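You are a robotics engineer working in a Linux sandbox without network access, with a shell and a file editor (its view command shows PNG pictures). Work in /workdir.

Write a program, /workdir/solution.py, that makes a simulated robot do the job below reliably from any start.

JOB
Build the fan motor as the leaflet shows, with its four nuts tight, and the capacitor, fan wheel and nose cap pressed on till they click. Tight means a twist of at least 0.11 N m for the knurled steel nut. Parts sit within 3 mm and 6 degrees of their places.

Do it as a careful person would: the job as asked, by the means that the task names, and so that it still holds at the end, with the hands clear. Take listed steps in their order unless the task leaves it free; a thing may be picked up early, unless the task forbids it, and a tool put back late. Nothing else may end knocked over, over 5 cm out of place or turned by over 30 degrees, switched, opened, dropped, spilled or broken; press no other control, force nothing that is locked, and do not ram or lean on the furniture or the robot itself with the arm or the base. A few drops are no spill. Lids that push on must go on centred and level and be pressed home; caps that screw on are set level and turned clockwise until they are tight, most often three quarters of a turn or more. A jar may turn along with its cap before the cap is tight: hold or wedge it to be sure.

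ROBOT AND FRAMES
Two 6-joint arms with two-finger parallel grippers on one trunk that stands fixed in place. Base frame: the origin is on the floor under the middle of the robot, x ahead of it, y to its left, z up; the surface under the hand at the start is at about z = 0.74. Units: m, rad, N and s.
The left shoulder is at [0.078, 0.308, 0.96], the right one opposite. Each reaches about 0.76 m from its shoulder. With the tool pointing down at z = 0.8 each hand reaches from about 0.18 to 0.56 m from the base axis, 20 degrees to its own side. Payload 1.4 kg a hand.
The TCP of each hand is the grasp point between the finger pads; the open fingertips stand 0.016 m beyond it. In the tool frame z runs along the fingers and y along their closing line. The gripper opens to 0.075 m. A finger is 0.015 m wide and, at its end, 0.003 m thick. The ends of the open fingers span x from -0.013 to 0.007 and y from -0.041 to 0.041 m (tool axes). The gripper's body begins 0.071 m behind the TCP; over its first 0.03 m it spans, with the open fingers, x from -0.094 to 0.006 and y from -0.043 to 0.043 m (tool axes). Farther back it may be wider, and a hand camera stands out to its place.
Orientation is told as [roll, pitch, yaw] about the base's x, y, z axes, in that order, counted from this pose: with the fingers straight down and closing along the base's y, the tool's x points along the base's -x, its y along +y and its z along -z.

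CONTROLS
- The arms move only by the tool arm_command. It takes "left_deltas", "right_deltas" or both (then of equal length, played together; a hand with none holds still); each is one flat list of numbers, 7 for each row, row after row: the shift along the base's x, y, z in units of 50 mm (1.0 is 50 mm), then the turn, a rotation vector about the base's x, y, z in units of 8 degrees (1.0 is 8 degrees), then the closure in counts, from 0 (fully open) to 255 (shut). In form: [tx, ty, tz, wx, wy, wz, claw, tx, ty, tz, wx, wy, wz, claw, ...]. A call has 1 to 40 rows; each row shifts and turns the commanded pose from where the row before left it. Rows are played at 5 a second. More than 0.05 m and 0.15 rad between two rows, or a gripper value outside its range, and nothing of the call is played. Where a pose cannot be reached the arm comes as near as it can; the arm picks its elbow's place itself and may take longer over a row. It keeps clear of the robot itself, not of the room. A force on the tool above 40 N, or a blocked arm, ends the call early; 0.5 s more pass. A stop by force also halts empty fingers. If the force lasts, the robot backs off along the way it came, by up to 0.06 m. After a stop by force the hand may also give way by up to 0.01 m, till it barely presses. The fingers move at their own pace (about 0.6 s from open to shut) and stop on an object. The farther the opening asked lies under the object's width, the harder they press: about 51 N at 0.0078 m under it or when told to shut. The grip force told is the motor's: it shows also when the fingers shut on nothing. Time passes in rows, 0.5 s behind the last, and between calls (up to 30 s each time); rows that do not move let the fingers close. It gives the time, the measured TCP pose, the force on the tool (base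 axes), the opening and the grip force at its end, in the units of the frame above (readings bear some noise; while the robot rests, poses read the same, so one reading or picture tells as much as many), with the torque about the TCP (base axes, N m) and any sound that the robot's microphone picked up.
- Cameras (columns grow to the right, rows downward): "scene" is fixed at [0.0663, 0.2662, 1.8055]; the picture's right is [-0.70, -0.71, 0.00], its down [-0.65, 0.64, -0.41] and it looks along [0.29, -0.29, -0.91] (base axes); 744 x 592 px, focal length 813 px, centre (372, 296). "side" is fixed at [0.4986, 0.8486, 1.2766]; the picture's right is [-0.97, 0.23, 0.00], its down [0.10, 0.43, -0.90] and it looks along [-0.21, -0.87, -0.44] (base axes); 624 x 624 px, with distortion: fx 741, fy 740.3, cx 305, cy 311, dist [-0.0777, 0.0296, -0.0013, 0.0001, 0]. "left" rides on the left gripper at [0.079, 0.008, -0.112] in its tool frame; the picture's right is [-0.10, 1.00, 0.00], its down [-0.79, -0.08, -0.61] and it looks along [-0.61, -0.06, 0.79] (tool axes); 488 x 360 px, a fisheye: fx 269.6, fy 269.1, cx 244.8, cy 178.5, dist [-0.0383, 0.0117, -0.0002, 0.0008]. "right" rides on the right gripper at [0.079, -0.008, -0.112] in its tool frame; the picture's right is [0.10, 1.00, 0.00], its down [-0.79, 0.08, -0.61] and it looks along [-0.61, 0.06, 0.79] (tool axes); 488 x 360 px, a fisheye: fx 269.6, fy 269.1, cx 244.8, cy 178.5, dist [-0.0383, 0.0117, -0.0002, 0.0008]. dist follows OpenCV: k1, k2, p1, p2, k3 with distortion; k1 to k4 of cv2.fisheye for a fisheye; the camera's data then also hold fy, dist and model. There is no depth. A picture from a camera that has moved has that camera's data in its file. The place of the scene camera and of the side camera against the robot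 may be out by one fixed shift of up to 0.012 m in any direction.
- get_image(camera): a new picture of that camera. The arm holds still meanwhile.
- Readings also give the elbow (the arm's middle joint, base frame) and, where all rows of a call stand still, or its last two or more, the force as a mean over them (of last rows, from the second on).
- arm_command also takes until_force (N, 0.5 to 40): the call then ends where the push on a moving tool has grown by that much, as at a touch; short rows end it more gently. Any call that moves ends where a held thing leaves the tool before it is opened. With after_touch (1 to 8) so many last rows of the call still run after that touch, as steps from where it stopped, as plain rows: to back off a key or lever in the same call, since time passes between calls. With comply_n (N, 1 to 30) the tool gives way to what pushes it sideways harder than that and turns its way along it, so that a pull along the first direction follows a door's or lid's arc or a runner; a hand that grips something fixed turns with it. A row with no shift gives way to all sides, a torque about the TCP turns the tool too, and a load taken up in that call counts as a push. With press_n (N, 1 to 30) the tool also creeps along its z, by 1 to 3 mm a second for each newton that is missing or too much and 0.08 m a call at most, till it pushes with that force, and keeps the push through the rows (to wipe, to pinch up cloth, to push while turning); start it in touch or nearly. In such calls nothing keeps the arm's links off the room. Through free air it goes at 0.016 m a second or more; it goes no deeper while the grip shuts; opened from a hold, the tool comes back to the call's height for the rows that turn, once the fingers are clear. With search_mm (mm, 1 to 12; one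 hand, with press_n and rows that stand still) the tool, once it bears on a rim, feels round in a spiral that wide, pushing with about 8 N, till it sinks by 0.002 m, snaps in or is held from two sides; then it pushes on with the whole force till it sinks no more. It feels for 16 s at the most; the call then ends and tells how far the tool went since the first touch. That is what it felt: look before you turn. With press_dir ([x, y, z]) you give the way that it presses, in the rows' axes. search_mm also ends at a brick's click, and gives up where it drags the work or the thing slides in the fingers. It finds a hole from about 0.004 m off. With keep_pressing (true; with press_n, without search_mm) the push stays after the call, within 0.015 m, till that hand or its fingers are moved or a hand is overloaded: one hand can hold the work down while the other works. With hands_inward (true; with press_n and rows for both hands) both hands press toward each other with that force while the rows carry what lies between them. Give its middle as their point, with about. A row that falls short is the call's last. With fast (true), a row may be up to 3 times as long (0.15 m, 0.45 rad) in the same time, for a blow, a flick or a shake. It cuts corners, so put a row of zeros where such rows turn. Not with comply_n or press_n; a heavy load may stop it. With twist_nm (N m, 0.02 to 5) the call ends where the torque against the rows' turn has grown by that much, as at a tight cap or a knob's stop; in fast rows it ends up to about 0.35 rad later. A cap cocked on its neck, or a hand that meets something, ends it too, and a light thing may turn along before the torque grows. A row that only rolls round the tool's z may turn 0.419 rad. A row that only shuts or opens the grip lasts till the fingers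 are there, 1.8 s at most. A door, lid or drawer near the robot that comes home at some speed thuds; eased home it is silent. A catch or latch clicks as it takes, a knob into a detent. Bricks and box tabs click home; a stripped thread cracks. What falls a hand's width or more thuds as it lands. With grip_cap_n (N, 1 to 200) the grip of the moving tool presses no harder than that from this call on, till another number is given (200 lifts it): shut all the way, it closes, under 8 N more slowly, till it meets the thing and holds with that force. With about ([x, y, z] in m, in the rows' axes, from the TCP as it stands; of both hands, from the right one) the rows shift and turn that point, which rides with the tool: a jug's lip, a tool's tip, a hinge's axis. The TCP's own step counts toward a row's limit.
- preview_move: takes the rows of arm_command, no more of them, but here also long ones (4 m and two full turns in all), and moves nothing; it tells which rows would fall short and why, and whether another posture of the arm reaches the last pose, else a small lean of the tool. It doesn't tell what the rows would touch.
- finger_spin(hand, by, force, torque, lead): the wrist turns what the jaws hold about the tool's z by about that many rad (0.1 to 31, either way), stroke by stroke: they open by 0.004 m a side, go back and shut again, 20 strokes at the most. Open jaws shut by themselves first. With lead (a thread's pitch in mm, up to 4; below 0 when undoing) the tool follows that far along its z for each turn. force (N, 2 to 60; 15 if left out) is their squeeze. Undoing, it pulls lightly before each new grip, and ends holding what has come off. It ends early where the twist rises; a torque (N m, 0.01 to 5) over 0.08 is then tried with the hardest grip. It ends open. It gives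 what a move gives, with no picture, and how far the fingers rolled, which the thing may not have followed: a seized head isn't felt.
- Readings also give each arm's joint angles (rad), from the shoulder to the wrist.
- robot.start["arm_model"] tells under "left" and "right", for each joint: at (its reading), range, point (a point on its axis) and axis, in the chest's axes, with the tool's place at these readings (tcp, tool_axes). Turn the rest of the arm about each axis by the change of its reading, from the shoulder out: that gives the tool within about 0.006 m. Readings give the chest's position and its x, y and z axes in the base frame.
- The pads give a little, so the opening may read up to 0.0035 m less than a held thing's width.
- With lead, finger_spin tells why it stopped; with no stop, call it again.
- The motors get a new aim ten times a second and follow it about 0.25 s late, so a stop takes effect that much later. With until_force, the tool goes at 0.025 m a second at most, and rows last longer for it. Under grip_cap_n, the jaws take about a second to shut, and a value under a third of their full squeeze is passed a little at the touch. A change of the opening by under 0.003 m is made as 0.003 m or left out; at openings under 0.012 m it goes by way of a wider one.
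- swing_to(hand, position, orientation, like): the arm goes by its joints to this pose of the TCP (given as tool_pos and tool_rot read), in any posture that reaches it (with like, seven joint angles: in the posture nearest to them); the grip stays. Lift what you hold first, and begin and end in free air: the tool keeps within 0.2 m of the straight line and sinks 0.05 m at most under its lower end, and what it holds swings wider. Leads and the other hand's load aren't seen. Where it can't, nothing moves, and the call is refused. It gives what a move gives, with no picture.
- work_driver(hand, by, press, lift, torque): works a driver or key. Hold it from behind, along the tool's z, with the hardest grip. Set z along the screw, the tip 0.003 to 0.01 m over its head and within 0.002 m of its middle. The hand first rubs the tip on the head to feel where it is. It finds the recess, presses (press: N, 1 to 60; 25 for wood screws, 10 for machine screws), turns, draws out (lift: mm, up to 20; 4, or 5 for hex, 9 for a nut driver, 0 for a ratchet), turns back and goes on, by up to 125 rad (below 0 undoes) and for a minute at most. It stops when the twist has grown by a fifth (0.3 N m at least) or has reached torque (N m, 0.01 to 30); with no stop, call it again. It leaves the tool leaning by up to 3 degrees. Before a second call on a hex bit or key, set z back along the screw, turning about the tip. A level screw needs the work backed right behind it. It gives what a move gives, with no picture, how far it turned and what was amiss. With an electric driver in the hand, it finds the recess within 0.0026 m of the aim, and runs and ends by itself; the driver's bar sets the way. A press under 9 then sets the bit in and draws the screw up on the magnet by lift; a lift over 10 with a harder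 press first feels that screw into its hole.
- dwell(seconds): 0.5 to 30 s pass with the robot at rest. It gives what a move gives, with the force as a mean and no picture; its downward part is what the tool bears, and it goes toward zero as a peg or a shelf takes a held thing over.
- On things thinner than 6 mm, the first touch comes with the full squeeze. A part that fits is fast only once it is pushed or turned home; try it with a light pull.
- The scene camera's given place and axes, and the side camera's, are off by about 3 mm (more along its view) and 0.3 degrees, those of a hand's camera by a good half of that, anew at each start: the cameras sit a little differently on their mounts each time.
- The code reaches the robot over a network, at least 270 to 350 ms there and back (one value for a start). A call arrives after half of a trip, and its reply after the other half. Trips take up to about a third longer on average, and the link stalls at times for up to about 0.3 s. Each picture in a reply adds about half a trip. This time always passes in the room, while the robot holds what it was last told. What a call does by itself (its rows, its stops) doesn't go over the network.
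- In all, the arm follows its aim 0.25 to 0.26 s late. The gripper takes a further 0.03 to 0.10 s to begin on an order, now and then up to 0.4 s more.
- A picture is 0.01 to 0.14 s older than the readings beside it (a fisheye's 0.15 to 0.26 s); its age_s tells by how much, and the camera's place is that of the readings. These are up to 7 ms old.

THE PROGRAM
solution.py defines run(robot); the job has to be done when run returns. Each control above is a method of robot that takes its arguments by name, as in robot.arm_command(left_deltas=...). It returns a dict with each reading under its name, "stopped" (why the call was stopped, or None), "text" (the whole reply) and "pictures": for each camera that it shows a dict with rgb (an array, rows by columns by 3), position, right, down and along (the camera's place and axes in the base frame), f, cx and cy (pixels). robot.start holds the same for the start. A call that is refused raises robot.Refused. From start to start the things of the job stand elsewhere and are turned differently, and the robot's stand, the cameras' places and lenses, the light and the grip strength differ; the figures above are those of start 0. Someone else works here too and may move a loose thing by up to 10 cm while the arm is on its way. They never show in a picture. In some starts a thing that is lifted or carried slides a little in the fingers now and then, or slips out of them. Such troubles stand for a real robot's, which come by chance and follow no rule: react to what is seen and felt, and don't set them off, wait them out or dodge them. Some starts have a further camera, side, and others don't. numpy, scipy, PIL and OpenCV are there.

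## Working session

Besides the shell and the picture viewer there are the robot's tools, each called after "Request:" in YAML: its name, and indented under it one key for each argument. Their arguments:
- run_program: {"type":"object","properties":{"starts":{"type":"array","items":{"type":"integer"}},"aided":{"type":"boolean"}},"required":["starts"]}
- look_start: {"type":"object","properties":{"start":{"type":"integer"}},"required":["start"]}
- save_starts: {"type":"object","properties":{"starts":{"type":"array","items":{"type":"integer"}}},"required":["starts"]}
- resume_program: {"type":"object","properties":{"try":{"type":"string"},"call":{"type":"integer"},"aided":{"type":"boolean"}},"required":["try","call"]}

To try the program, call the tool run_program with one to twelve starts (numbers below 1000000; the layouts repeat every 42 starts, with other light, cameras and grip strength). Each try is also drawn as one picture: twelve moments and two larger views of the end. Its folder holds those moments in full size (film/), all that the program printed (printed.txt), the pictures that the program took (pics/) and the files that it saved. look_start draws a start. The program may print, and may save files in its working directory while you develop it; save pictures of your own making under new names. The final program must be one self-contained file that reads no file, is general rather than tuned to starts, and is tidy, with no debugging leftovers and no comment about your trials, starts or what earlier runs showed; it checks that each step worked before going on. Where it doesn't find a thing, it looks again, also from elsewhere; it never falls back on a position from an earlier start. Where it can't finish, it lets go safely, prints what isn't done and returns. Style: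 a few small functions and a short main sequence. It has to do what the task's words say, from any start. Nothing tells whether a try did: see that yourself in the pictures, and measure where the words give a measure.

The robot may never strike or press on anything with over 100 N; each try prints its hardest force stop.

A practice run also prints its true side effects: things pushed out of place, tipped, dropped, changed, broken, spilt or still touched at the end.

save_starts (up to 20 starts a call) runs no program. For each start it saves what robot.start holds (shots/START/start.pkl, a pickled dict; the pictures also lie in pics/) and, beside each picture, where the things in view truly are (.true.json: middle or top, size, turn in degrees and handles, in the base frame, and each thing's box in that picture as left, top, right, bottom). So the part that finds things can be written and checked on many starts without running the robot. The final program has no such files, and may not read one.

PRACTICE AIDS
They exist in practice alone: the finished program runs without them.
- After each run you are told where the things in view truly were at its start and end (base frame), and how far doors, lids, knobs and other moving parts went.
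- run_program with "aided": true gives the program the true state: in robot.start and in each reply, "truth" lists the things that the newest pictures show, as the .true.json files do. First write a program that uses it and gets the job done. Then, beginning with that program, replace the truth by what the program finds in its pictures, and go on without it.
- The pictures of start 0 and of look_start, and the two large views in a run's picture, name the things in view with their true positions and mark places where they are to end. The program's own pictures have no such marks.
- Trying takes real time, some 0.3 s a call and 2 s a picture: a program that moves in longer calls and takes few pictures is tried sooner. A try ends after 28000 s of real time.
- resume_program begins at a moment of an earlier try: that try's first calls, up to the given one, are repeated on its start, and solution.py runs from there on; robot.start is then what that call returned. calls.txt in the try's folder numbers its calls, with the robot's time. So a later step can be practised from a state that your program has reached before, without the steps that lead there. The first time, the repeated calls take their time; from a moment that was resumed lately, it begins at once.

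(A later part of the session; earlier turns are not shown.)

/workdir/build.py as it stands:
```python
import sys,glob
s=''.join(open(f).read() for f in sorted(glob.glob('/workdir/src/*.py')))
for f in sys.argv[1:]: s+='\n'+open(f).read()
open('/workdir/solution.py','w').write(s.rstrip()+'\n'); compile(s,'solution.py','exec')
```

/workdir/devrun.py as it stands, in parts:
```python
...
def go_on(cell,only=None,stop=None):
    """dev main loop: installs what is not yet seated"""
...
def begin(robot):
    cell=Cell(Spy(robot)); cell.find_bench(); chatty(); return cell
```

```bash
cd /workdir && cat src/b_shape.py src/c_vision.py src/e_find.py dev.py devdraw.py t20.py
```

```text
# ---------------------------------------------------------------- shapes

PLAIN, UNSEEN = (0, 0, 0), None
DARK, LIGHT = (-0.33, -0.33, -0.33), (0.33, 0.33, 0.33)
WOOD, NOT_GREEN, RED, TEAL = (1, 0, -1), (1, -1, 0), (1, -0.5, -0.5), (-1, 0.5, 0.5)


class Solid:
    """A convex body with sample points along its edges.

    key is the way in which its colour differs from what surrounds it, so that only its outline is
    sought; with PLAIN any edge counts, with UNSEEN none.
    """

    def __init__(self, corners, key):
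        self.corners, self.key = np.array(corners, float) * MM, key
        hull = ConvexHull(self.corners)
        self.planes = hull.equations[np.unique(hull.equations.round(5), axis=0, return_index=True)[1]]
        self.centre = self.corners.mean(0)
        self.radius = np.linalg.norm(self.corners - self.centre, axis=1).max()
        rows = []
        for face, (corner, others) in enumerate(zip(hull.simplices, hull.neighbors)):
            for k, other in enumerate(others):
                normals = hull.equations[[face, other], :3]
                if face < other and normals[0] @ normals[1] < 0.9999:
                    a, b = self.corners[np.delete(corner, k)]
                    count = int(np.ceil(size(b - a) / (1.5 * MM if size(b - a) < 0.2 else 4 * MM)))
                    along = (np.arange(count)[:, None] + 0.5) / count
                    rows.append(np.c_[a + along * (b - a), np.tile(np.r_[(b - a) / count, normals.ravel()], (count, 1))])
        self.edges = np.vstack(rows).reshape(-1, 4, 3)  # point, step along the edge, normals of both faces
        self.volume, self.bulky = hull.volume, hull.volume / hull.area > 0.1 * MM
        cell = (4 if self.radius < 0.06 else 10) * MM
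        spaced = np.unique((self.edges[:, 0] / cell).round(), axis=0, return_index=True)[1]
        self.points = np.vstack([self.edges[spaced, 0], self.corners[:8]])

    def hides(self, eye, points):
        """Which of the points lie behind or in this body, seen from the eye."""
        rays = points - eye
        reach = np.clip(rays @ (self.centre - eye) / (rays * rays).sum(1), 0, 1)
        near = np.linalg.norm(eye + reach[:, None] * rays - self.centre, axis=1) < self.radius
        slope = rays[near] @ self.planes[:, :3].T + 1e-12
        meet = -(self.planes[:, :3] @ eye + self.planes[:, 3] + 0.03 * MM) / slope
        enter = np.where(slope < 0, meet, 0).max(1, initial=0)
        near[near] = enter < np.where(slope > 0, meet, 1).min(1, initial=1)
        return near


def box(xs, ys, zs, key):
    return Solid(list(itertools.product(xs, ys, zs)), key)


def lathe(profile, key, at=(0, 0)):
    """A round body about an upright axis, from its (radius, height) pairs."""
    angles = np.arange(28) * 2 * np.pi / 28
    return Solid([(at[0] + r * np.cos(a), at[1] + r * np.sin(a), z) for r, z in profile for a in angles], key)


def rod(radius, low, high, key, at=(0, 0)):
    return lathe([(radius, low), (radius, high)], key, at)


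def disc(radius, height, key, at=(0, 0)):
    """The mouth of a hole."""
    return rod(radius, height - 0.02, height + 0.02, key, at)


def hidden(bodies, eye, points):
    """Which points are hidden by the bodies, each a list of solids with its pose."""
    out = np.zeros(len(points), bool)
    for solids, pose in bodies:
        back = inv(pose)
        own_eye, own = carry(back, eye), carry(back, points)
        for solid in solids:
            out |= solid.hides(own_eye, own)
    return out


# ---------------------------------------------------------------- pictures

class View:
    """A hand camera's picture, with the camera's pose and the bodies that ride along with it."""

    def __init__(self, picture, pose, riders):
        self.lens, self.pose, self.riders = picture, pose, riders
        self.rgb = cv2.GaussianBlur(picture["rgb"].astype(np.float32), (0, 0), 0.6)
        if riders:
            self.balance()

    @property
    def eye(self):
        return self.pose[:3, 3]

    @property
    def hand(self):
        return [(solids, self.pose @ pose) for solids, pose in self.riders]

    def balance(self):
        """Scales the colours so that the mat is a grey of 150."""
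        points = np.mgrid[-0.18:0.1:0.01, -0.39:0.37:0.01, 0:1].reshape(3, -1).T
        points = points[self.shows(points)]
        points = points[~hidden(self.hand, self.eye, points)]
        if len(points) > 20:
            self.rgb *= (150 / (np.median(self.colours(self.project(points)), axis=0) + 1)).astype(np.float32)

    def project(self, points):
        own, lens = (points - self.eye) @ self.pose[:3, :3], self.lens
        off = np.hypot(own[..., 0], own[..., 1]) + 1e-12
        angle = np.minimum(np.arctan2(off, own[..., 2]), 1.5)
        bent = angle * np.polyval(np.r_[lens["dist"][::-1], 1], angle ** 2)
        return own[..., :2] * (bent / off)[..., None] * [lens["f"], lens["fy"]] + [lens["cx"], lens["cy"]]

    def rays(self, pixels):
        lens = self.lens
        flat = (np.asarray(pixels, float) - [lens["cx"], lens["cy"]]) / [lens["f"], lens["fy"]]
        bent = angle = np.linalg.norm(flat, axis=-1, keepdims=True)
        for _ in range(5):
            angle = bent / np.polyval(np.r_[lens["dist"][::-1], 1], angle ** 2)
        return np.concatenate([unit(flat) * np.sin(angle), np.cos(angle)], -1) @ self.pose[:3, :3].T

    def shows(self, points):
        middle = np.array(self.rgb.shape[1::-1]) / 2
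        off = self.project(points) - middle
        return (np.abs(off) < middle - 4).all(-1) & (np.linalg.norm(off, axis=-1) < 1.09 * middle[0])

    def colours(self, pixels):
        grid = pixels.astype(np.float32).reshape(len(pixels), -1, 2)
        found = cv2.remap(self.rgb, grid, None, cv2.INTER_LINEAR, borderMode=cv2.BORDER_REPLICATE)
        return found.reshape(*pixels.shape[:-1], 3)

    def outline(self, bodies, others):
        """Points some 3 pixels apart on the visible edges of the bodies, with their normals and keys."""
        placed = [(s, pose) for solids, pose in bodies for s in solids if s.key is not UNSEEN]
        edges = np.vstack([s.edges @ pose[:3, :3].T + np.outer((1, 0, 0, 0), pose[:3, 3]) for s, pose in placed])
        keys = np.vstack([np.tile(s.key, (len(s.edges), 1)) for s, _ in placed])
        points = edges[:, 0]
        facing = np.einsum("nkj,nj->nk", edges[:, 2:], self.eye - points) > 0
        crease = facing.all(1) & ((edges[:, 2] * edges[:, 3]).sum(1) < 0.6) & ~keys.any(1)
        keep = np.flatnonzero(((facing[:, 0] != facing[:, 1]) | crease) & self.shows(points))
        along = self.project(points[keep] + edges[keep, 1]) - self.project(points[keep])
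        spaced = np.diff(np.cumsum(np.linalg.norm(along, axis=1)) // 3, prepend=0) > 0
        keep, along = keep[spaced], along[spaced]
        seen = ~hidden(bodies + others + self.hand, self.eye, points[keep])
        keep, normals = keep[seen], unit(along[seen]) @ [[0, 1], [-1, 0]]
        outward = self.project(points[keep] + MM * (edges[keep, 2] + edges[keep, 3])) - self.project(points[keep])
        return points[keep], normals * np.where((normals * outward).sum(1) < 0, -1, 1)[:, None], keys[keep]

    def edges_near(self, points, normals, keys, reach):
        """The strongest colour steps along each normal: their offsets in pixels and their weights."""
        steps = np.arange(-reach - 1.5, reach + 1.6, 0.5)
        lines = self.project(points)[:, None] + steps[:, None] * normals[:, None]
        sideways = (normals @ [[0, 1], [-1, 0]])[:, None]
        colour = sum(self.colours(lines + k * sideways) for k in (-1.2, 0, 1.2)) / 3
        change = colour[:, :-4] - colour[:, 4:]
        light = change.mean(2, keepdims=True)
        plain = np.sqrt(light[..., 0] ** 2 + 4 * ((change - light) ** 2).sum(2))
        strength = np.where(keys.any(1)[:, None], np.einsum("nsj,nj->ns", change, keys), plain)
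        left, mid, right = strength[:, :-2], strength[:, 1:-1], strength[:, 2:]
        weight = np.where((mid >= left) & (mid > right) & (mid > 0), mid ** 2 / (mid ** 2 + 15 ** 2), 0)
        offset = steps[3:-3] + np.clip(0.25 * (left - right) / np.minimum(left - 2 * mid + right, -1e-6), -0.25, 0.25)
        best = np.argsort(-weight, axis=1)[:, :4]
        return np.take_along_axis(offset, best, 1), np.take_along_axis(weight, best, 1)


def best_step(slopes, offsets, weights, start, tries):
    """The step, in units of its doubt, that puts most outline points on edges; with its information."""
    steps = start + RANDOM.normal(size=(tries, 6)) * (np.arange(tries) > 0)[:, None]
    offsets = offsets + (slopes @ start)[:, None]
    widest = np.clip(0.5 * np.median(np.linalg.norm(slopes, axis=1)), 1.0, 5.0) if tries > 1 else 1.0
    trust = min(0.4, 4 / np.sqrt(len(slopes)))
    squares = (slopes[:, :, None] * slopes[:, None]).reshape(-1, 36)
    for k, width in enumerate(np.r_[np.geomspace(widest, 0.7, 7), 0.6, 0.6, 0.6]):
        miss = (offsets - (steps @ slopes.T)[..., None]).astype(np.float32)
        match = weights * np.exp(-0.5 * (miss / np.float32(width)) ** 2)
        total = match.sum(2) + 0.3
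        score = trust * np.log(total / 0.3).sum(1) - 0.5 * (steps ** 2).sum(1)
        keep = np.argsort(-score)[:32 - 3 * k]
        steps, miss, match, total = steps[keep], miss[keep], match[keep], total[keep]
        info = ((1 - 0.3 / total) @ squares).reshape(-1, 6, 6) * trust / width ** 2
        pull = ((match * miss).sum(2) / total) @ slopes * trust / width ** 2 - steps
        steps = steps + np.linalg.solve(info + np.eye(6), pull[..., None])[..., 0]
    return steps[0], info[0], total[0] - 0.3


class Fit:
    """The motion that lays some bodies on their edges in the views; doubt is its covariance about a centre.

    quality is the share of their visible outline that lies on edges, count the number of outline
    points, info the inverse covariance that the pictures alone give.
    """

    def __init__(self, views, bodies, doubt, centre, others=(), tries=300):
        self.motion, self.step, self.info, self.quality, self.count = np.eye(4), np.zeros(6), np.zeros((6, 6)), 0.0, 0
        root = np.linalg.cholesky(doubt)
        for first in (True, False, False):
            moved = [(solids, self.motion @ pose) for solids, pose in bodies]
            rows = [self.measure(view, view.outline(moved, list(others)), centre, root, first) for view in views]
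            if not any(rows):
                return
            slopes, offsets, weights = (np.vstack(column) for column in zip(*filter(None, rows)))
            step, info, match = best_step(slopes, offsets, weights, inv(root) @ self.step, tries if first else 1)
            self.step, self.info = root @ step, inv(root).T @ info @ inv(root)
            self.motion = twist(self.step, centre)
            self.quality, self.count = float(np.minimum(match, 1).mean()), len(match)

    def measure(self, view, outline, centre, root, wide):
        points, normals, keys = outline
        if len(points) < 4:
            return None
        pixels = view.project(points)
        slope = np.stack([((view.project(points + 1e-5 * a) - pixels) * normals).sum(1) / 1e-5 for a in np.eye(3)], 1)
        slopes = np.c_[slope, np.cross(points - centre - self.step[:3], slope)] @ root
        reach = np.clip(2.5 * np.percentile(np.linalg.norm(slopes, axis=1), 80) + 2, 3, 45) if wide else 3
        return (slopes, *view.edges_near(points, normals, keys, round(reach)))


# ---------------------------------------------------------------- finding parts

GRID = np.moveaxis(np.mgrid[-0.24:0.13:0.002, -0.52:0.42:0.002, 0:1][..., 0], 0, -1)
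STANDS = {FELT: frame((-0.01, 0.14, 0.008)), PLATE: frame((0.06, -0.17, 0.01)), CAPACITOR: frame((-0.04, -0.155, 0.002))}


def floor_at(points):
    """The height of the mat, or of the table beside it."""
    low, high = np.array(MAT).T * MM
    return np.where(((points[..., :2] > low) & (points[..., :2] < high)).all(-1), 0, TABLE)


def likeness(colours, tint):
    """How close colours are to a tint; without one, their brightness."""
    ratio = np.log((colours + 15) / (np.array(tint or (150, 150, 150), np.float32) + 15))
    light = ratio.mean(-1)
    return np.exp(-(light / 0.5) ** 2 - ((ratio - light[..., None]) ** 2).sum(-1) / 0.25 ** 2) if tint else light


def bare(view, known):
    """The pixels of a view that show the mat or the table and none of the known bodies."""
    height, width = view.rgb.shape[:2]
    rays = view.rays(np.moveaxis(np.mgrid[1.5:height:4, 1.5:width:4][::-1], 0, -1))
    ends, below = (view.eye + rays * (view.eye[2] - z) / np.maximum(-rays[..., 2:], 0.1) for z in (0, TABLE))
    free = ((below > GRID[0, 0]) & (below < GRID[-1, -1]))[..., :2].all(-1) & (rays[..., 2] < -0.1)
    free[free] = ~hidden(view.hand + known, view.eye, ends[free])
    return cv2.erode(cv2.resize(free.astype(np.float32), (width, height)), np.ones((5, 5)))


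def spots(views, kind, known):
    """The places where a patch of this kind's size and colour stands out, best first."""
    points = GRID + Z * (floor_at(GRID)[..., None] + kind.middle[2])
    width, maps = 0.6 * kind.radius / 0.002, []
    for view in views:
        pixels = view.project(points).astype(np.float32)
        seen = cv2.erode(view.shows(points) * np.floor(cv2.remap(bare(view, known), pixels, None, cv2.INTER_NEAREST)), None)
        dx, dy = np.gradient(likeness(view.colours(pixels), kind.tint))
        share, xx, yy, xy = (cv2.GaussianBlur(seen * m, (0, 0), width) for m in (1, dx * dx, dy * dy, dx * dy))
        weight = share ** 2 / np.linalg.norm(points - view.eye, axis=-1) ** 4
        maps.append((weight * np.sqrt(np.abs(xx + yy - np.hypot(xx - yy, 2 * xy)) / (share + 0.05)), weight))
    total, weight = np.sum(maps, axis=0)
    score = total / (weight + 10)
    peaks = (score == cv2.dilate(score, np.ones((2 * round(width) + 1,) * 2))) & (score > 0)
    return points[peaks][np.argsort(-score[peaks])]


def resting(kind, spot, tilt, yaw):
    """The pose of a part that touches the floor at a spot, tilted and turned by so many degrees."""
    pose = frame(turn=Z * yaw * DEG) @ frame(turn=X * tilt * DEG) @ frame(-kind.middle)
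    return frame(spot - Z * carry(pose, kind.corners)[:, 2].min()) @ pose


def rests(kind, spot):
    """The poses in which a part may rest at a spot, each with its doubt."""
    reach = 2.5 + 0.1 * kind.radius / MM
    loose = kind in (FELT, PLATE, FAN, CAPACITOR)
    lean = 12 if kind is CAPACITOR else 3 if loose else 0.5
    floors = set(floor_at(spot + 0.4 * kind.radius * np.array([X, -X, Y, -Y])))
    for tilt, floor in itertools.product(kind.tilts, floors):
        turns = 1 if tilt % 180 else kind.turns
        for yaw in np.arange(0, 359 / turns, 45 if tilt % 180 else 30):
            pose = resting(kind, np.array([*spot[:2], floor]), tilt, yaw)
            yield pose, spread(reach, 4 if loose else 0.5, lean, 20 if turns < ROUND else 0.1)


def match(views, kind, guesses, known):
    """How well a part of this kind fits the best of these guesses, and the part."""
    best = (0, None)
    for pose, doubt in guesses:
        middle = carry(pose, kind.middle)
        near = [v for v in views if v.shows(middle) and not hidden(v.hand, v.eye, middle[None])[0]]
        fit = Fit(sorted(near, key=lambda v: size(v.eye - middle))[:4], [(kind.solids, pose)], doubt, middle, known, 100)
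        best = max(best, (fit.quality * fit.count / (fit.count + 10), Part(kind, fit.motion @ pose)), key=lambda b: b[0])
    return best


def seek(views, kind, count, known):
    """Up to so many parts of a kind that the views show beside the known bodies."""
    if kind in STANDS:
        quality, part = match(views, kind, [(STANDS[kind], spread(2, 1, 2, 5))], known)
        if quality > 0.4:
            part.q=quality # dev
            return [part]
    found = []
    for spot in spots(views, kind, known)[:count + 7]:
        if sum(q > 0.45 for q, _ in found) < count and all(size((spot - p.middle)[:2]) > 2 * kind.radius for _, p in found):
            quality, part = match(views, kind, rests(kind, spot), known)
            if quality > 0.3:
                found.append((quality, part))
                part.q=quality # dev
    return [part for _, part in sorted(found, key=lambda f: -f[0])[:count]]


dev=True
import glob, pickle, sys, time
from mont import mont
for f in sorted(glob.glob('/workdir/src/*.py')): exec(compile(open(f).read(),f,'exec'),globals())
exec(open('/workdir/devdraw.py').read())
from truth import *
import warnings; warnings.simplefilter('ignore')
SURVEYS=[30,45,48,49,57,58,60,61,67,70,73,78,83]
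def survey(s):
    f=glob.glob(f'runs/00[89]_start{s}/survey.pkl')[0]
    out,arms=pickle.load(open(f,'rb'))
    return [View(p,pose,[(s_,r) for (s_,_),r in zip(hand(.0752),rid)]) for p,pose,rid in out],arms
def bench_of(s):
    f=[t for t in truth(s%42) if 'felt' in t['name']][0]['centre']; return np.array([f[0]+.01,f[1]-.14,.751])
def nearest(vs,p,n):
    c=[(size(p-v.eye),k) for k,v in enumerate(vs) if v.shows(p[None])[0] and not hidden(v.hand,v.eye,p[None])[0]]
    return [vs[k] for _,k in sorted(c)[:n]]
NAMES={'bush':BUSH,'felt':FELT,'core':CORE,'rotor':ROTOR,'collar':COLLAR,'sleeve':SLEEVE,'plate':PLATE,'nut':NUT,'capac':CAPACITOR,'fan':FAN}
def true_parts(s):
    return [([k for n,k in NAMES.items() if n in t['name']][0],np.array(t['centre'])-bench_of(s),t['tilt'],t['yaw']) for t in truth(s%42)]
exec(open('/workdir/devrun.py').read())
def draw(view,groups,s=2,crop=None,others=[],flip=True):
    im=cv2.resize(np.ascontiguousarray(view.lens['rgb'][...,::-1]),None,fx=s,fy=s,interpolation=cv2.INTER_CUBIC)
    for n,bodies in enumerate(groups):
        if not bodies: continue
        P,N,K=view.outline(bodies,others)
        for p in view.project(P): cv2.circle(im,(int(((p[0]+.5)*s-.5)*16),int(((p[1]+.5)*s-.5)*16)),12,[(255,0,255),(0,255,0),(255,255,0),(0,0,255)][n%4],-1,cv2.LINE_AA,4)
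    if crop is not None:
        (u,v),w,h=view.project(np.array(crop[0])),crop[1],crop[2]
        u=int(np.clip(u,w,488-w)); v=int(np.clip(v,h,360-h)); im=im[int((v-h)*s):int((v+h)*s),int((u-w)*s):int((u+w)*s)]
    return np.ascontiguousarray(im[::-1,::-1]) if flip else im
def six(v): return np.r_[v[:3]/MM,v[3:]/DEG].round(1).tolist()
exec(open('dev.py').read())
log=print
class R: start=None; Refused=Exception
cell=load(R,'runs/010_start0/ck_survey.pkl')
for kind in STEPS:
    for seat in kind.seats:
        part=[p for p in cell.loose() if p.kind is kind][0]
        for k in range(4):
            t=time.time(); m,direct=Planner(cell,part).next_move(seat); log_move(part,m,direct); print('   %.1fs'%(time.time()-t))
            part.pose=m.goal
            if direct: break
        part.seat=seat
        if kind is NUT: t=time.time(); arm,arc=widest_arc(cell,part); print('  arc',len(arc),tool_txt(arm,arc[0]),tool_txt(arm,arc[-1]),'%.1fs'%(time.time()-t))
```

```bash
cd /workdir && cat > xa.py <<'EOF'
def run(robot):
    cell=begin(robot)
    go_on(cell,stop='04')
EOF
python3 build.py devdraw.py devrun.py xa.py && python3 t20.py 2>&1 | cut -c1-260
```

```text
MOVE direct 2.2 bronze bush at [-49.0, 123.0, 10.0] tilt 0 yaw 0 left head -29 lean 20 q [-0.5, 0.5, 0.5, 0.2, -0.0, -0.0] -> left head -45 lean 19 q [-0.7, 0.8, -0.1, 0.5, -0.1, 0.1] 
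   5.2s
MOVE stage 20.6 capacitor at [-177.0, 12.0, 7.0] tilt 91 yaw 173 left head -96 lean -20 q [-1.1, 1.0, -0.2, 1.1, 0.1, 0.5] -> left head 90 lean -21 q [0.3, 0.4, 0.9, 0.3, -0.4, -1.2] capacitor at [-150.0, 280.0, 7.0] tilt 90 yaw 0
   1.8s
MOVE direct 11.8 capacitor at [-150.0, 280.0, 7.0] tilt 90 yaw 0 right head 90 lean 50 q [1.1, 1.0, -0.2, -0.1, 0.3, -0.3] -> right head -90 lean -40 q [0.2, 0.7, 0.4, 0.3, 0.6, 1.8] 
   1.8s
MOVE direct 5.7 felt ring at [-10.0, 140.0, 10.0] tilt 1 yaw 0 left head -135 lean -30 q [-0.8, 0.7, 0.3, 0.4, 0.5, 1.6] -> left head 44 lean -29 q [-0.4, 1.3, -0.8, 1.2, -0.5, -1.2] 
   15.6s
MOVE direct 1.6 core at [22.0, 229.0, 18.0] tilt 0 yaw 108 left head 18 lean 20 q [-0.2, 0.6, 0.3, 0.3, 0.2, -0.5] -> left head -90 lean 20 q [-0.7, 0.8, -0.2, 0.7, -0.3, 0.9] 
   0.4s
MOVE direct 1.5 rotor at [-171.0, 60.0, 34.0] tilt 0 yaw 0 left head -60 lean 20 q [-0.9, 0.1, 0.6, 0.4, -0.1, 0.1] -> left head -44 lean 20 q [-0.7, 0.7, -0.2, 0.7, -0.1, 0.1] 
   0.9s
MOVE direct 2.8 red collar at [95.0, 75.0, 7.0] tilt 0 yaw 0 left head -30 lean 20 q [-0.5, 1.0, -0.3, 0.5, -0.1, 0.0] -> left head -45 lean 19 q [-0.7, 0.7, -0.2, 0.6, -0.1, 0.1] 
   5.4s
MOVE direct 1.8 sleeve at [-51.0, 198.0, 9.0] tilt 0 yaw 0 left head -14 lean 20 q [-0.3, 0.4, 0.7, 0.1, -0.0, -0.1] -> left head -60 lean 20 q [-0.7, 0.9, -0.4, 0.7, -0.2, 0.3] 
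   2.6s
MOVE direct 2.0 sleeve at [-94.0, -104.0, 9.0] tilt 0 yaw 0 left head -60 lean 25 q [-1.0, 0.8, -0.0, 0.3, -0.1, 0.0] -> left head -59 lean 25 q [-0.6, 0.5, 0.2, 0.4, -0.2, 0.3] 
   4.9s
MOVE direct 2.3 sleeve at [-63.0, 297.0, 9.0] tilt 0 yaw 0 left head 0 lean -20 q [-0.0, 0.9, -0.0, 1.0, -0.0, -0.0] -> left head 59 lean -19 q [-0.4, 1.0, -0.5, 1.1, -0.4, -1.5] 
   4.0s
MOVE direct 3.1 sleeve at [88.0, 230.0, 9.0] tilt 0 yaw 0 left head 0 lean 30 q [-0.2, 0.7, 0.3, 0.1, 0.1, -0.2] -> left head 14 lean 29 q [-0.9, 0.8, -0.2, 0.7, 0.4, -1.1] 
   4.0s
MOVE direct 1.5 bearing plate at [60.0, -170.0, 12.0] tilt 0 yaw 0 right head 29 lean 20 q [0.3, 0.7, 0.1, 0.4, 0.1, -0.3] -> right head 29 lean 20 q [0.7, 0.7, -0.1, 0.6, -0.1, 0.1] 
   0.4s
MOVE direct 2.9 nut at [-100.0, -266.0, 8.0] tilt 0 yaw 0 right head 14 lean 25 q [0.1, 0.2, 1.0, -0.1, 0.0, -0.2] -> right head 74 lean 24 q [0.6, 0.7, -0.1, 0.6, 0.3, -0.7] 
   10.5s
  arc 10 right head 59 lean 10 q [0.6, 0.9, -0.5, 1.0, 0.0, -0.5] right head -75 lean 10 q [0.6, 0.9, -0.5, 1.2, -0.2, 1.9] 1.1s
MOVE direct 3.0 nut at [0.0, -153.0, 8.0] tilt 0 yaw 0 right head 15 lean 25 q [0.4, 0.5, 0.5, 0.1, -0.1, 0.1] -> right head 29 lean 24 q [0.8, 0.6, -0.0, 0.5, -0.1, 0.2] 
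   9.4s
  arc 11 left head 45 lean 24 q [-0.7, 0.7, -0.2, 1.0, 0.4, -1.6] left head -105 lean 25 q [-0.6, 0.6, -0.1, 0.8, -0.4, 1.2] 1.1s
MOVE direct 2.9 nut at [-101.0, -182.0, 8.0] tilt 0 yaw 0 right head 29 lean 20 q [0.4, 0.3, 0.9, 0.0, 0.0, -0.1] -> right head 74 lean 20 q [0.7, 0.9, -0.5, 0.9, 0.2, -0.6] 
   6.3s
  arc 11 right head 105 lean 10 q [0.7, 1.1, -0.9, 1.3, 0.1, -1.1] right head -45 lean 10 q [0.7, 1.1, -0.9, 1.3, -0.2, 1.4] 0.9s
MOVE direct 2.7 nut at [-94.0, -312.0, 8.0] tilt 0 yaw 0 right head 0 lean 20 q [-0.1, 0.2, 0.9, 0.0, -0.0, -0.1] -> right head 75 lean 19 q [0.6, 0.6, -0.0, 0.7, 0.2, -0.7] 
   6.8s
  arc 11 right head 119 lean 25 q [0.6, 0.7, -0.2, 1.0, 0.4, -1.5] right head -30 lean 25 q [0.7, 0.6, -0.1, 0.8, -0.4, 1.2] 1.1s
MOVE direct 1.2 fan wheel at [15.0, -328.0, 17.0] tilt 4 yaw 50 right head -9 lean 20 q [-0.1, 0.5, 0.4, 0.2, 0.0, 0.0] -> right head 59 lean 21 q [0.7, 0.6, -0.2, 0.8, 0.1, -0.4] 
   0.4s
MOVE direct 2.3 nose cap at [-136.0, -393.0, 13.0] tilt 0 yaw 0 right head -45 lean 20 q [-0.4, 0.2, 1.0, 0.0, -0.2, 0.4] -> right head 44 lean 19 q [0.7, 0.6, -0.3, 0.8, 0.0, -0.1] 
   3.4s
```

Request:
run_program:
  starts: [0,1,2,3]

```text
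start 0: the program ran to its end; ended at 1607 s after 769 calls; force stops 0; side effects: none; picture: runs/027_start0/film.png
truly, at the start (base frame, m): bronze bush middle [0.39, 0.113, 0.759], turned -14.0 degrees; oil felt ring middle [0.429, 0.13, 0.762], turned -90.0 degrees; wound motor core middle [0.461, 0.219, 0.769], turned -161.0 degrees; motor rotor middle [0.268, 0.05, 0.813], turned -2.0 degrees; red shaft collar middle [0.534, 0.065, 0.757], turned -142.0 degrees; black stud sleeve middle [0.376, 0.287, 0.76], turned 177.0 degrees; black stud sleeve middle [0.388, 0.188, 0.76], turned 121.0 degrees; black stud sleeve middle [0.528, 0.22, 0.76], turned -109.0 degrees; black stud sleeve middle [0.345, -0.114, 0.76], turned 4.0 degrees; bearing plate middle [0.499, -0.18, 0.769], turned -90.0 degrees; knurled steel nut middle [0.439, -0.163, 0.758], turned -180.0 degrees; knurled steel nut middle [0.338, -0.192, 0.758], turned -153.0 degrees; knurled steel nut middle [0.339, -0.277, 0.758], turned -167.0 degrees; knurled steel nut middle [0.345, -0.323, 0.758], turned 122.0 degrees; black run capacitor middle [0.262, -0.001, 0.758], turned -169.0 degrees; teal fan wheel middle [0.455, -0.332, 0.77], turned 81.0 degrees
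truly, at the end (base frame, m): bronze bush middle [0.439, -0.006, 0.769], turned -43.0 degrees; oil felt ring middle [0.43, 0.133, 0.762], turned -90.0 degrees; wound motor core middle [0.462, 0.222, 0.769], turned -161.0 degrees; motor rotor middle [0.269, 0.052, 0.813], turned -2.0 degrees; red shaft collar middle [0.535, 0.068, 0.757], turned -142.0 degrees; black stud sleeve middle [0.377, 0.29, 0.76], turned 177.0 degrees; black stud sleeve middle [0.389, 0.191, 0.76], turned 121.0 degrees; black stud sleeve middle [0.529, 0.223, 0.76], turned -109.0 degrees; black stud sleeve middle [0.346, -0.111, 0.76], turned 4.0 degrees; bearing plate middle [0.5, -0.173, 0.769], turned -93.0 degrees; knurled steel nut middle [0.44, -0.16, 0.758], turned -180.0 degrees; knurled steel nut middle [0.339, -0.189, 0.758], turned -153.0 degrees; knurled steel nut middle [0.34, -0.274, 0.758], turned -167.0 degrees; knurled steel nut middle [0.346, -0.32, 0.758], turned 122.0 degrees; black run capacitor middle [0.313, -0.023, 0.758], turned 42.0 degrees; teal fan wheel middle [0.457, -0.331, 0.77], turned 81.0 degrees
trying again: the capacitor does not go in
trying again: the capacitor does not go in
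trying again: the capacitor does not go in
trying again: the capacitor does not go in
trying again: the capacitor does not go in
trying again: the capacitor does not go in
trying again: the arm does not get there
FAILED 01capacitor Trouble('the capacitor could not be put in')

start 1: the program ran to its end; ended at 1168 s after 614 calls; force stops 0; side effects: none; picture: runs/027_start1/film.png
truly, at the start (base frame, m): bronze bush middle [0.495, -0.03, 0.759], turned 127.0 degrees; oil felt ring middle [0.379, 0.03, 0.762], turned -90.0 degrees; wound motor core middle [0.424, 0.113, 0.769], turned -105.0 degrees; motor rotor middle [0.28, -0.075, 0.813], turned -10.0 degrees; red shaft collar middle [0.307, -0.02, 0.757], turned -138.0 degrees; black stud sleeve middle [0.205, 0.277, 0.76], turned -148.0 degrees; black stud sleeve middle [0.263, 0.054, 0.76], turned -124.0 degrees; black stud sleeve middle [0.314, 0.081, 0.76], turned 70.0 degrees; black stud sleeve middle [0.486, 0.131, 0.76], turned 77.0 degrees; bearing plate middle [0.449, -0.28, 0.769], turned -90.0 degrees; knurled steel nut middle [0.217, -0.231, 0.758], turned 123.0 degrees; knurled steel nut middle [0.184, -0.344, 0.747], turned 32.0 degrees; knurled steel nut middle [0.238, -0.434, 0.758], turned -88.0 degrees; knurled steel nut middle [0.239, -0.406, 0.758], turned -90.0 degrees; black run capacitor middle [0.387, -0.28, 0.758], turned 6.0 degrees; teal fan wheel middle [0.374, -0.459, 0.766], turned -80.0 degrees
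truly, at the end (base frame, m): bronze bush middle [0.391, -0.107, 0.769], turned 144.0 degrees; oil felt ring middle [0.379, 0.032, 0.762], turned -90.0 degrees; wound motor core middle [0.424, 0.115, 0.769], turned -105.0 degrees; motor rotor middle [0.281, -0.073, 0.813], turned -10.0 degrees; red shaft collar middle [0.307, -0.018, 0.757], turned -138.0 degrees; black stud sleeve middle [0.205, 0.279, 0.76], turned -148.0 degrees; black stud sleeve middle [0.263, 0.056, 0.76], turned -124.0 degrees; black stud sleeve middle [0.314, 0.083, 0.76], turned 70.0 degrees; black stud sleeve middle [0.486, 0.133, 0.76], turned 77.0 degrees; bearing plate middle [0.47, -0.271, 0.768], turned -91.0 degrees; knurled steel nut middle [0.218, -0.229, 0.758], turned 123.0 degrees; knurled steel nut middle [0.184, -0.344, 0.747], turned 32.0 degrees; knurled steel nut middle [0.239, -0.432, 0.758], turned -88.0 degrees; knurled steel nut middle [0.24, -0.404, 0.758], turned -90.0 degrees; black run capacitor middle [0.421, -0.274, 0.76], turned 176.0 degrees; teal fan wheel middle [0.375, -0.46, 0.765], turned -82.0 degrees
trying again: the capacitor does not go in
trying again: the capacitor does not go in
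trying again: the capacitor does not go in
trying again: the capacitor does not go in
trying again: the capacitor does not go in
trying again: the capacitor does not go in
trying again: no hand can take the capacitor to its place
trying again: no hand can take the capacitor to its place
trying again: no hand can take the capacitor to its place
FAILED 01capacitor Trouble('the capacitor could not be put in')

start 2: the program ran to its end; ended at 1630 s after 777 calls; force stops 0; side effects: none; picture: runs/027_start2/film.png
truly, at the start (base frame, m): bronze bush middle [0.441, 0.049, 0.759], turned -19.0 degrees; oil felt ring middle [0.479, 0.08, 0.762], turned -90.0 degrees; wound motor core middle [0.512, 0.166, 0.769], turned -4.0 degrees; motor rotor middle [0.401, 0.157, 0.813], turned 2.0 degrees; red shaft collar middle [0.594, -0.074, 0.757], turned -117.0 degrees; black stud sleeve middle [0.481, 0.309, 0.76], turned -167.0 degrees; black stud sleeve middle [0.413, 0.206, 0.76], turned 37.0 degrees; black stud sleeve middle [0.372, -0.074, 0.76], turned 51.0 degrees; black stud sleeve middle [0.398, 0.112, 0.76], turned -173.0 degrees; bearing plate middle [0.549, -0.23, 0.769], turned -90.0 degrees; knurled steel nut middle [0.48, -0.204, 0.758], turned -148.0 degrees; knurled steel nut middle [0.31, -0.236, 0.758], turned -32.0 degrees; knurled steel nut middle [0.393, -0.311, 0.758], turned -52.0 degrees; knurled steel nut middle [0.399, -0.465, 0.758], turned 58.0 degrees; black run capacitor middle [0.297, -0.051, 0.758], turned -176.0 degrees; teal fan wheel middle [0.501, -0.434, 0.766], turned 91.0 degrees
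truly, at the end (base frame, m): bronze bush middle [0.491, -0.057, 0.769], turned -20.0 degrees; oil felt ring middle [0.48, 0.082, 0.762], turned -90.0 degrees; wound motor core middle [0.513, 0.168, 0.769], turned -4.0 degrees; motor rotor middle [0.402, 0.159, 0.813], turned 2.0 degrees; red shaft collar middle [0.595, -0.072, 0.757], turned -117.0 degrees; black stud sleeve middle [0.481, 0.311, 0.76], turned -167.0 degrees; black stud sleeve middle [0.414, 0.208, 0.76], turned 37.0 degrees; black stud sleeve middle [0.373, -0.072, 0.76], turned 51.0 degrees; black stud sleeve middle [0.399, 0.114, 0.76], turned -173.0 degrees; bearing plate middle [0.549, -0.206, 0.769], turned -88.0 degrees; knurled steel nut middle [0.481, -0.202, 0.758], turned -148.0 degrees; knurled steel nut middle [0.311, -0.234, 0.758], turned -32.0 degrees; knurled steel nut middle [0.394, -0.309, 0.758], turned -52.0 degrees; knurled steel nut middle [0.4, -0.463, 0.758], turned 58.0 degrees; black run capacitor middle [0.44, 0.068, 0.758], turned 36.0 degrees; teal fan wheel middle [0.503, -0.433, 0.765], turned 89.0 degrees
trying again: the capacitor does not go in
trying again: the capacitor does not go in
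trying again: the capacitor does not go in
trying again: the arm does not get there
trying again: the arm does not get there
trying again: the capacitor does not go in
trying again: the capacitor does not go in
trying again: the capacitor does not go in
FAILED 01capacitor Trouble('the capacitor could not be put in')

start 3: the program ran to its end; ended at 132 s after 43 calls; force stops 0; side effects: fan bush is still touched; picture: runs/027_start3/film.png
truly, at the start (base frame, m): bronze bush middle [0.633, 0.025, 0.759], turned 67.0 degrees; oil felt ring middle [0.529, 0.13, 0.762], turned -90.0 degrees; wound motor core middle [0.591, 0.264, 0.769], turned -112.0 degrees; motor rotor middle [0.509, 0.203, 0.813], turned -118.0 degrees; red shaft collar middle [0.556, 0.07, 0.757], turned -30.0 degrees; black stud sleeve middle [0.386, 0.374, 0.76], turned -173.0 degrees; black stud sleeve middle [0.441, 0.222, 0.76], turned -13.0 degrees; black stud sleeve middle [0.388, 0.059, 0.76], turned 111.0 degrees; black stud sleeve middle [0.418, -0.007, 0.76], turned 113.0 degrees; bearing plate middle [0.599, -0.18, 0.769], turned -90.0 degrees; knurled steel nut middle [0.357, 0.01, 0.758], turned 99.0 degrees; knurled steel nut middle [0.489, -0.231, 0.758], turned -116.0 degrees; knurled steel nut middle [0.415, -0.34, 0.758], turned 95.0 degrees; knurled steel nut middle [0.484, -0.439, 0.747], turned -90.0 degrees; black run capacitor middle [0.424, -0.17, 0.758], turned 7.0 degrees; teal fan wheel middle [0.549, -0.327, 0.77], turned -90.0 degrees
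truly, at the end (base frame, m): bronze bush middle [0.634, 0.025, 0.794], turned 67.0 degrees; oil felt ring middle [0.529, 0.13, 0.762], turned -90.0 degrees; wound motor core middle [0.591, 0.264, 0.769], turned -112.0 degrees; motor rotor middle [0.509, 0.203, 0.813], turned -118.0 degrees; red shaft collar middle [0.615, 0.123, 0.757], turned -27.0 degrees; black stud sleeve middle [0.386, 0.374, 0.76], turned -173.0 degrees; black stud sleeve middle [0.441, 0.222, 0.76], turned -13.0 degrees; black stud sleeve middle [0.388, 0.059, 0.76], turned 111.0 degrees; black stud sleeve middle [0.418, -0.007, 0.76], turned 113.0 degrees; bearing plate middle [0.599, -0.18, 0.769], turned -90.0 degrees; knurled steel nut middle [0.357, 0.01, 0.758], turned 99.0 degrees; knurled steel nut middle [0.489, -0.231, 0.758], turned -116.0 degrees; knurled steel nut middle [0.415, -0.34, 0.758], turned 95.0 degrees; knurled steel nut middle [0.484, -0.439, 0.747], turned -90.0 degrees; black run capacitor middle [0.424, -0.17, 0.758], turned 7.0 degrees; teal fan wheel middle [0.549, -0.327, 0.77], turned -90.0 degrees
trying again: there is no free way
FAILED 00bush Trouble('a place is out of reach')
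```

```bash
cd /workdir; grep -n "CHECKPOINT" runs/027_start0/log.txt; sed -n 1,140p runs/027_start0/log.txt | cut -c1-230
```

```text
45:CHECKPOINT survey28 call 28 t 67.0 real 195 cpu 79
71:CHECKPOINT 00bush call 53 t 139.9 real 257 cpu 91
181:CHECKPOINT trouble158 call 158 t 343.4 real 531 cpu 113
279:CHECKPOINT trouble255 call 255 t 541.8 real 812 cpu 134
377:CHECKPOINT trouble354 call 354 t 741.9 real 1113 cpu 152
475:CHECKPOINT trouble448 call 448 t 930.7 real 1387 cpu 169
573:CHECKPOINT trouble542 call 542 t 1119.5 real 1743 cpu 187
671:CHECKPOINT trouble638 call 638 t 1316.6 real 2218 cpu 209
756:CHECKPOINT trouble724 call 724 t 1494.4 real 2634 cpu 228
795:CHECKPOINT fail call 769 t 1606.4 real 2820 cpu 246
===== 00bush
   cross ends [20. 20.] way 20.0 top 0.249
   cross ends [20. 20.] way 20.0 top 0.215
   look q 0.60 n 662 [-2.2, -2.9, 0.4, -0.8, -0.1, 0.1]
   cross ends [20. 20.] way 20.0 top 0.180
   look q 0.61 n 533 [0.3, -3.0, -0.7, -0.0, -0.0, -0.2]
   cross ends [20. 20.] way 20.0 top 0.181
   look q 0.55 n 850 [0.3, -1.0, -1.7, -0.2, 0.2, -0.1]
   cross ends [20. 20.] way 20.0 top 0.180
   look q 0.60 n 635 [-1.0, -1.3, -0.7, -0.0, 0.0, -0.1]
   cross ends [20. 20.] way 20.0 top 0.181
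   look q 0.61 n 570 [-0.5, 1.2, 0.5, -0.1, 0.1, 0.1]
   cross ends [20. 20.] way 20.0 top 0.181
   look q 0.56 n 1011 [1.0, -1.1, -0.4, -0.2, -0.2, -0.1]
   cross ends [20. 20.] way 20.0 top 0.245
   cross ends [20. 20.] way 20.0 top 0.249
   look q 0.54 n 935 [1.4, 3.2, -1.5, 0.3, -0.3, -0.2]
   cross ends [20. 20.] way 20.0 top 0.180
   look q 0.55 n 813 [-1.8, -0.0, -1.8, 0.0, 0.3, 0.3]
   cross ends [20. 20.] way 20.0 top 0.181
   look q 0.54 n 673 [0.6, -1.4, -0.0, -0.1, -0.0, 0.1]
   cross ends [20. 20.] way 20.0 top 0.181
   look q 0.55 n 835 [0.2, -0.7, -0.0, -0.0, -0.0, 0.0]
   cross ends [20. 20.] way 20.0 top 0.180
   look q 0.48 n 286 [0.1, -1.3, 1.4, -0.0, 0.1, -0.0]
   cross ends [20. 20.] way 20.0 top 0.180
   look q 0.49 n 304 [0.2, -1.0, 0.9, -0.5, -0.2, 0.2]
  found bearing plate at [60.0, -170.0, 12.0] tilt 0 yaw 0 q 0.57
  found felt ring at [-10.0, 140.0, 10.0] tilt 0 yaw 0 q 0.68
  found fan wheel at [15.0, -328.0, 18.0] tilt 4 yaw 50 q 0.58
  found core at [22.0, 229.0, 18.0] tilt 0 yaw 108 q 0.66
  found bronze bush at [-49.0, 123.0, 10.0] tilt 0 yaw 0 q 0.66
  found red collar at [95.0, 75.0, 7.0] tilt 0 yaw 0 q 0.61
  found sleeve at [-51.0, 198.0, 9.0] tilt 0 yaw 0 q 0.67
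  found sleeve at [-63.0, 296.0, 9.0] tilt 0 yaw 0 q 0.60
  found sleeve at [-94.0, -104.0, 9.0] tilt 0 yaw 0 q 0.59
  found sleeve at [89.0, 230.0, 9.0] tilt 0 yaw 0 q 0.53
  found capacitor at [-177.0, 12.0, 7.0] tilt 90 yaw 172 q 0.60
  found rotor at [-171.0, 61.0, 34.0] tilt 0 yaw 0 q 0.55
  found nut at [-100.0, -266.0, 8.0] tilt 0 yaw 0 q 0.63
  found nut at [-101.0, -182.0, 8.0] tilt 0 yaw 0 q 0.59
  found nut at [-0.0, -153.0, 8.0] tilt 0 yaw 0 q 0.56
  found nut at [-95.0, -312.0, 8.0] tilt 0 yaw 0 q 0.54
  found nose cap at [-136.0, -393.0, 13.0] tilt 0 yaw 0 q 0.44
CHECKPOINT survey28 call 28 t 67.0 real 195 cpu 79
MOVE direct 2.2 bronze bush at [-49.0, 123.0, 10.0] tilt 0 yaw 0 left head -14 lean 20 q [-0.5, 0.5, 0.5, 0.2, 0.1, -0.3] -> left head -45 lean 19 q [-0.7, 0.8, -0.1, 0.5, -0.1, 0.1] 
   cross ends [20. 20.] way 20.0 top 0.245
   cross ends [20. 20.] way 20.0 top 0.245
   look q 0.49 n 775 [1.6, 0.2, -1.8, -0.1, -0.1, -0.0]
  refit bronze bush q 0.66 n 45 [-0.1, 0.2, -0.0, -0.0, -0.0, -0.2]
   look q 0.49 n 677 [0.8, 0.3, -0.2, -0.1, 0.0, -0.0]
  refit bronze bush q 0.70 n 49 [0.1, -0.1, 0.0, -0.0, -0.0, -0.0]
  gap 14.8 force 50.9
   look q 0.47 n 687 [-0.6, -0.1, -0.4, -0.0, 0.0, -0.2]
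  refit bronze bush q 0.65 n 40 [0.1, 0.4, 0.0, -0.0, -0.0, -0.0]
  hold off plan [0.1, 0.1, 0.4, 0.1, -0.1, 0.3]
   look q 0.49 n 837 [-0.3, 0.1, 0.1, -0.1, -0.1, -0.1]
  watch firm 0.66 n 40 [-0.0, 0.0, -0.1, -0.0, -0.1, -0.0] slid 0.73 [-0.2, 0.0, -0.0, -0.7, -2.5, -0.0]
   cross ends [20.   9.9] way 9.8 top 0.175
   look q 0.40 n 1106 [1.1, 0.5, 0.2, -0.0, 0.2, 0.2]
   motor q 0.42 n 817 [0.1, -0.1, 0.0, -0.0, 0.0, 0.0] [0.0, 0.0, 0.0, 0.0, 0.0, 0.0]
  watch firm 0.59 n 34 [0.0, 0.0, -0.0, -0.0, -0.1, -0.0] slid 0.65 [-0.2, 0.2, 0.2, -2.3, -2.3, -0.0]
   look q 0.40 n 1118 [-0.0, 0.1, 0.1, 0.0, 0.3, -0.1]
   motor q 0.40 n 830 [0.0, -0.1, 0.0, -0.0, 0.0, -0.0] [0.1, -0.1, 0.0, -0.0, 0.0, 0.0]
  watch firm 0.51 n 28 [-0.0, -0.0, 0.0, -0.0, -0.1, -0.0] slid 0.59 [-0.5, 0.5, 0.6, -1.8, -1.8, -0.0]
  hover [0. 0.] [0.0, -0.4, 9.2, -0.0, -0.1, 0.1]
  sink to 2.0 [-0.4, -0.1, 2.3, -0.0, -0.1, 0.1] [ 0.4 -0.2  2. ]
   look q 0.41 n 1128 [0.4, -0.0, 1.2, -0.0, -0.0, 0.1]
   motor q 0.42 n 826 [0.0, -0.0, 0.0, -0.0, 0.0, -0.0] [0.1, -0.1, 0.0, -0.0, 0.0, -0.0]
  seated q 0.61 n 22 [-0.0, 0.0, -0.3, -0.1, -0.1, -0.0]
CHECKPOINT 00bush call 53 t 139.9 real 257 cpu 91
===== 01capacitor
MOVE stage 20.6 capacitor at [-177.0, 12.0, 7.0] tilt 90 yaw 172 left head -97 lean -20 q [-1.1, 1.0, -0.2, 1.1, 0.1, 0.5] -> left head 90 lean -20 q [0.3, 0.4, 0.9, 0.3, -0.4, -1.3] capacitor at [-150.0, 280.0, 7.0] tilt 90 yaw 0
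   cross ends [10.6 14.7] way 14.5 top 0.166
   look q 0.61 n 579 [1.2, -0.7, 0.3, -0.4, -0.3, 0.1]
  refit capacitor q 0.51 n 79 [-0.2, -0.2, 0.1, 0.6, 0.0, -0.0]
   look q 0.59 n 456 [-0.1, -0.2, -0.2, -0.1, -0.2, 0.1]
  refit capacitor q 0.47 n 88 [-0.5, 0.3, 0.0, 0.8, 0.1, -0.3]
  gap 36.0 force 51.0
   look q 0.56 n 404 [-0.5, -0.6, -0.3, -0.2, -0.2, 0.0]
  refit capacitor q 0.44 n 77 [1.2, -0.3, 0.0, 0.7, -0.4, 0.5]
  hold off plan [-0.9, 0.7, -0.4, 0.0, 0.7, -0.4]
   look q 0.62 n 591 [0.4, 0.3, 0.2, -0.1, -0.1, 0.1]
  watch firm 0.42 n 77 [0.1, 0.0, 0.0, 0.1, -0.0, 0.0] slid 0.43 [0.1, 1.0, 3.5, -3.7, 0.5, 0.1]
   cross ends [13.8 20. ] way 14.1 top 0.167
   look q 0.67 n 132 [0.1, -0.5, 0.0, -0.3, 0.2, 0.1]
  watch firm 0.43 n 77 [0.1, -0.0, 0.1, -0.1, 0.0, -0.0] slid 0.46 [0.1, -0.9, 2.6, 2.6, 0.0, 0.0]
   cross ends [16.4 20. ] way 20.0 top 0.180
   look q 0.63 n 562 [-0.8, -0.3, -0.3, 0.1, 0.1, -0.1]
   cross ends [20. 20.] way 20.0 top 0.180
   look q 0.63 n 320 [-0.6, -0.1, 0.7, 0.1, 0.0, -0.3]
  again capacitor at [-149.0, 276.0, 8.0] tilt 89 yaw 0 q 0.66
MOVE direct 11.6 capacitor at [-149.0, 276.0, 8.0] tilt 89 yaw 0 right head 90 lean 50 q [1.1, 1.0, -0.2, -0.1, 0.3, -0.3] -> right head -90 lean -39 q [0.2, 0.7, 0.4, 0.3, 0.6, 1.8] 
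   cross ends [20. 20.] way 20.0 top 0.249
   cross ends [20.  13.3] way 13.3 top 0.244
   look q 0.36 n 169 [2.8, 0.4, -0.3, 0.4, -0.1, -0.2]
  refit capacitor q 0.83 n 65 [-0.2, -0.5, 0.0, 0.2, 0.6, -0.4]
   look q 0.42 n 160 [0.9, 0.4, -0.3, 0.1, 0.0, -0.2]
  refit capacitor q 0.81 n 65 [-0.1, -0.1, -0.1, 0.2, -0.1, 0.1]
  gap 35.6 force 50.9
   look q 0.49 n 129 [0.2, 0.4, -0.1, -0.0, -0.1, -0.0]
  refit capacitor q 0.59 n 59 [0.4, 0.4, 0.1, 0.8, 0.2, -0.0]
  hold off plan [0.1, 0.1, 0.7, -0.0, -0.6, 0.3]
   look q 0.37 n 172 [-0.7, 0.6, 1.7, 0.2, 0.1, -0.1]
  watch firm 0.80 n 53 [0.1, 0.0, 0.1, -0.1, 0.1, 0.0] slid 0.81 [0.1, 0.0, 0.1, -0.1, 0.0, 0.0]
   cross ends [20. 12.] way 12.0 top 0.166
   look q 0.53 n 879 [1.7, 3.4, 0.0, 0.4, 0.0, -0.1]
   motor q 0.54 n 547 [0.1, 0.1, -0.0, 0.0, 0.0, 0.1] [0.1, -0.2, 0.0, -0.0, 0.0, -0.0]
  watch firm 0.64 n 53 [-0.0, -0.1, 0.0, -0.3, -0.0, -0.1] slid 0.67 [-0.1, -0.4, 0.6, -1.4, -0.0, 0.0]
   look q 0.55 n 880 [-1.1, 1.3, -0.1, 0.1, -0.0, 0.2]
   motor q 0.54 n 564 [-0.0, 0.1, -0.0, 0.0, 0.0, 0.1] [0.2, -0.1, 0.0, -0.0, 0.0, 0.0]
  watch firm 0.53 n 54 [-0.0, -0.1, 0.0, -0.4, -0.0, -0.0] slid 0.69 [-0.1, -0.6, 0.8, -2.5, -0.0, -0.1]
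  hover [0. 0.] [-0.2, 0.3, 18.1, 0.3, 0.2, -0.3]
  sink to 9.0 [0.1, 0.2, 9.9, 0.2, 0.5, -0.1] [-3.  -0.2  3.2]
  sink to 3.9 [-0.6, 2.5, 9.2, 1.5, 0.5, 0.1] [ 1.3 -2.9  5.2]
  rubbed      [-0.2, 2.2, 8.8, 1.7, 0.5, 0.3] [ 2.1 -4.4  3.5]
   look q 0.53 n 902 [-0.0, 2.2, 0.3, 0.1, 0.1, 0.2]
   motor q 0.52 n 583 [0.1, 0.3, -0.0, 0.0, 0.0, 0.0] [0.2, 0.0, 0.0, -0.0, 0.0, 0.1]
  watch firm 0.58 n 54 [-0.0, 0.0, 0.0, -0.0, -0.0, -0.0] slid 0.66 [-0.0, -1.3, 1.0, -5.4, -0.1, 0.1]
   look q 0.54 n 904 [-0.3, -0.4, -0.8, -0.1, 0.2, -0.0]
   motor q 0.52 n 591 [-0.0, -0.0, -0.0, 0.0, -0.0, 0.0] [0.3, 0.3, -0.0, -0.0, 0.0, 0.1]
  watch firm 0.49 n 54 [-0.0, 0.0, 0.0, -0.1, -0.0, 0.0] slid 0.68 [-0.0, -0.9, 1.0, -3.9, -0.1, -0.1]
  hover [0. 0.] [-0.3, -1.1, 12.1, -0.2, -0.1, -0.1]
  sink to 3.3 [-0.9, 1.2, 7.5, 1.0, 0.2, -0.0] [-1.3 -2.6  4.9]
  rubbed      [-0.9, 1.4, 7.5, 1.4, 0.4, 0.2] [ 3.5 -4.7  2.9]
   look q 0.53 n 891 [-0.4, 1.1, -0.2, 0.1, 0.1, 0.2]
   motor q 0.52 n 588 [0.0, 0.1, -0.0, 0.0, 0.0, 0.0] [0.3, 0.3, -0.0, -0.0, 0.0, 0.1]
  watch firm 0.53 n 54 [-0.0, 0.0, 0.0, -0.0, -0.0, 0.0] slid 0.67 [-0.0, -1.0, 1.0, -4.1, -0.0, 0.0]
   look q 0.52 n 889 [-0.5, 1.2, -0.4, -0.0, 0.0, 0.1]
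   motor q 0.51 n 572 [0.1, 0.1, -0.0, 0.0, 0.0, -0.1] [0.4, 0.4, -0.0, -0.0, 0.0, 0.2]
  watch firm 0.74 n 53 [-0.0, -0.1, 0.0, -0.4, -0.0, 0.0] slid 0.72 [-0.0, -0.3, 0.8, -0.6, -0.0, 0.0]
  hover [0.9 0. ] [-0.3, 0.3, 11.3, -0.3, -0.2, -0.1]
  sink to 2.0 [-1.0, 1.8, 8.2, 1.0, 0.1, 0.2] [-1.7 -6.5 10.6]
  rubbed      [-1.5, 2.3, 8.4, 2.1, 0.6, 0.4] [ 2.  -7.8  8.4]
   look q 0.54 n 886 [-0.6, 1.2, 0.4, 0.1, 0.0, 0.2]
   motor q 0.52 n 585 [0.0, 0.0, -0.0, 0.0, 0.0, -0.1] [0.4, 0.5, -0.0, -0.0, 0.0, 0.1]
  watch firm 0.59 n 53 [-0.0, 0.0, 0.0, 0.0, -0.0, -0.0] slid 0.67 [0.0, -1.3, 1.0, -5.5, -0.0, 0.1]
   look q 0.53 n 898 [0.1, -0.2, -0.6, -0.0, 0.1, 0.1]
   motor q 0.51 n 596 [-0.0, -0.0, -0.0, 0.0, 0.0, 0.1] [0.4, 0.6, -0.0, -0.0, 0.0, 0.0]
  watch firm 0.66 n 53 [-0.0, -0.0, 0.0, -0.0, -0.0, -0.0] slid 0.67 [0.0, -1.4, 0.9, -6.3, -0.0, -0.0]
```

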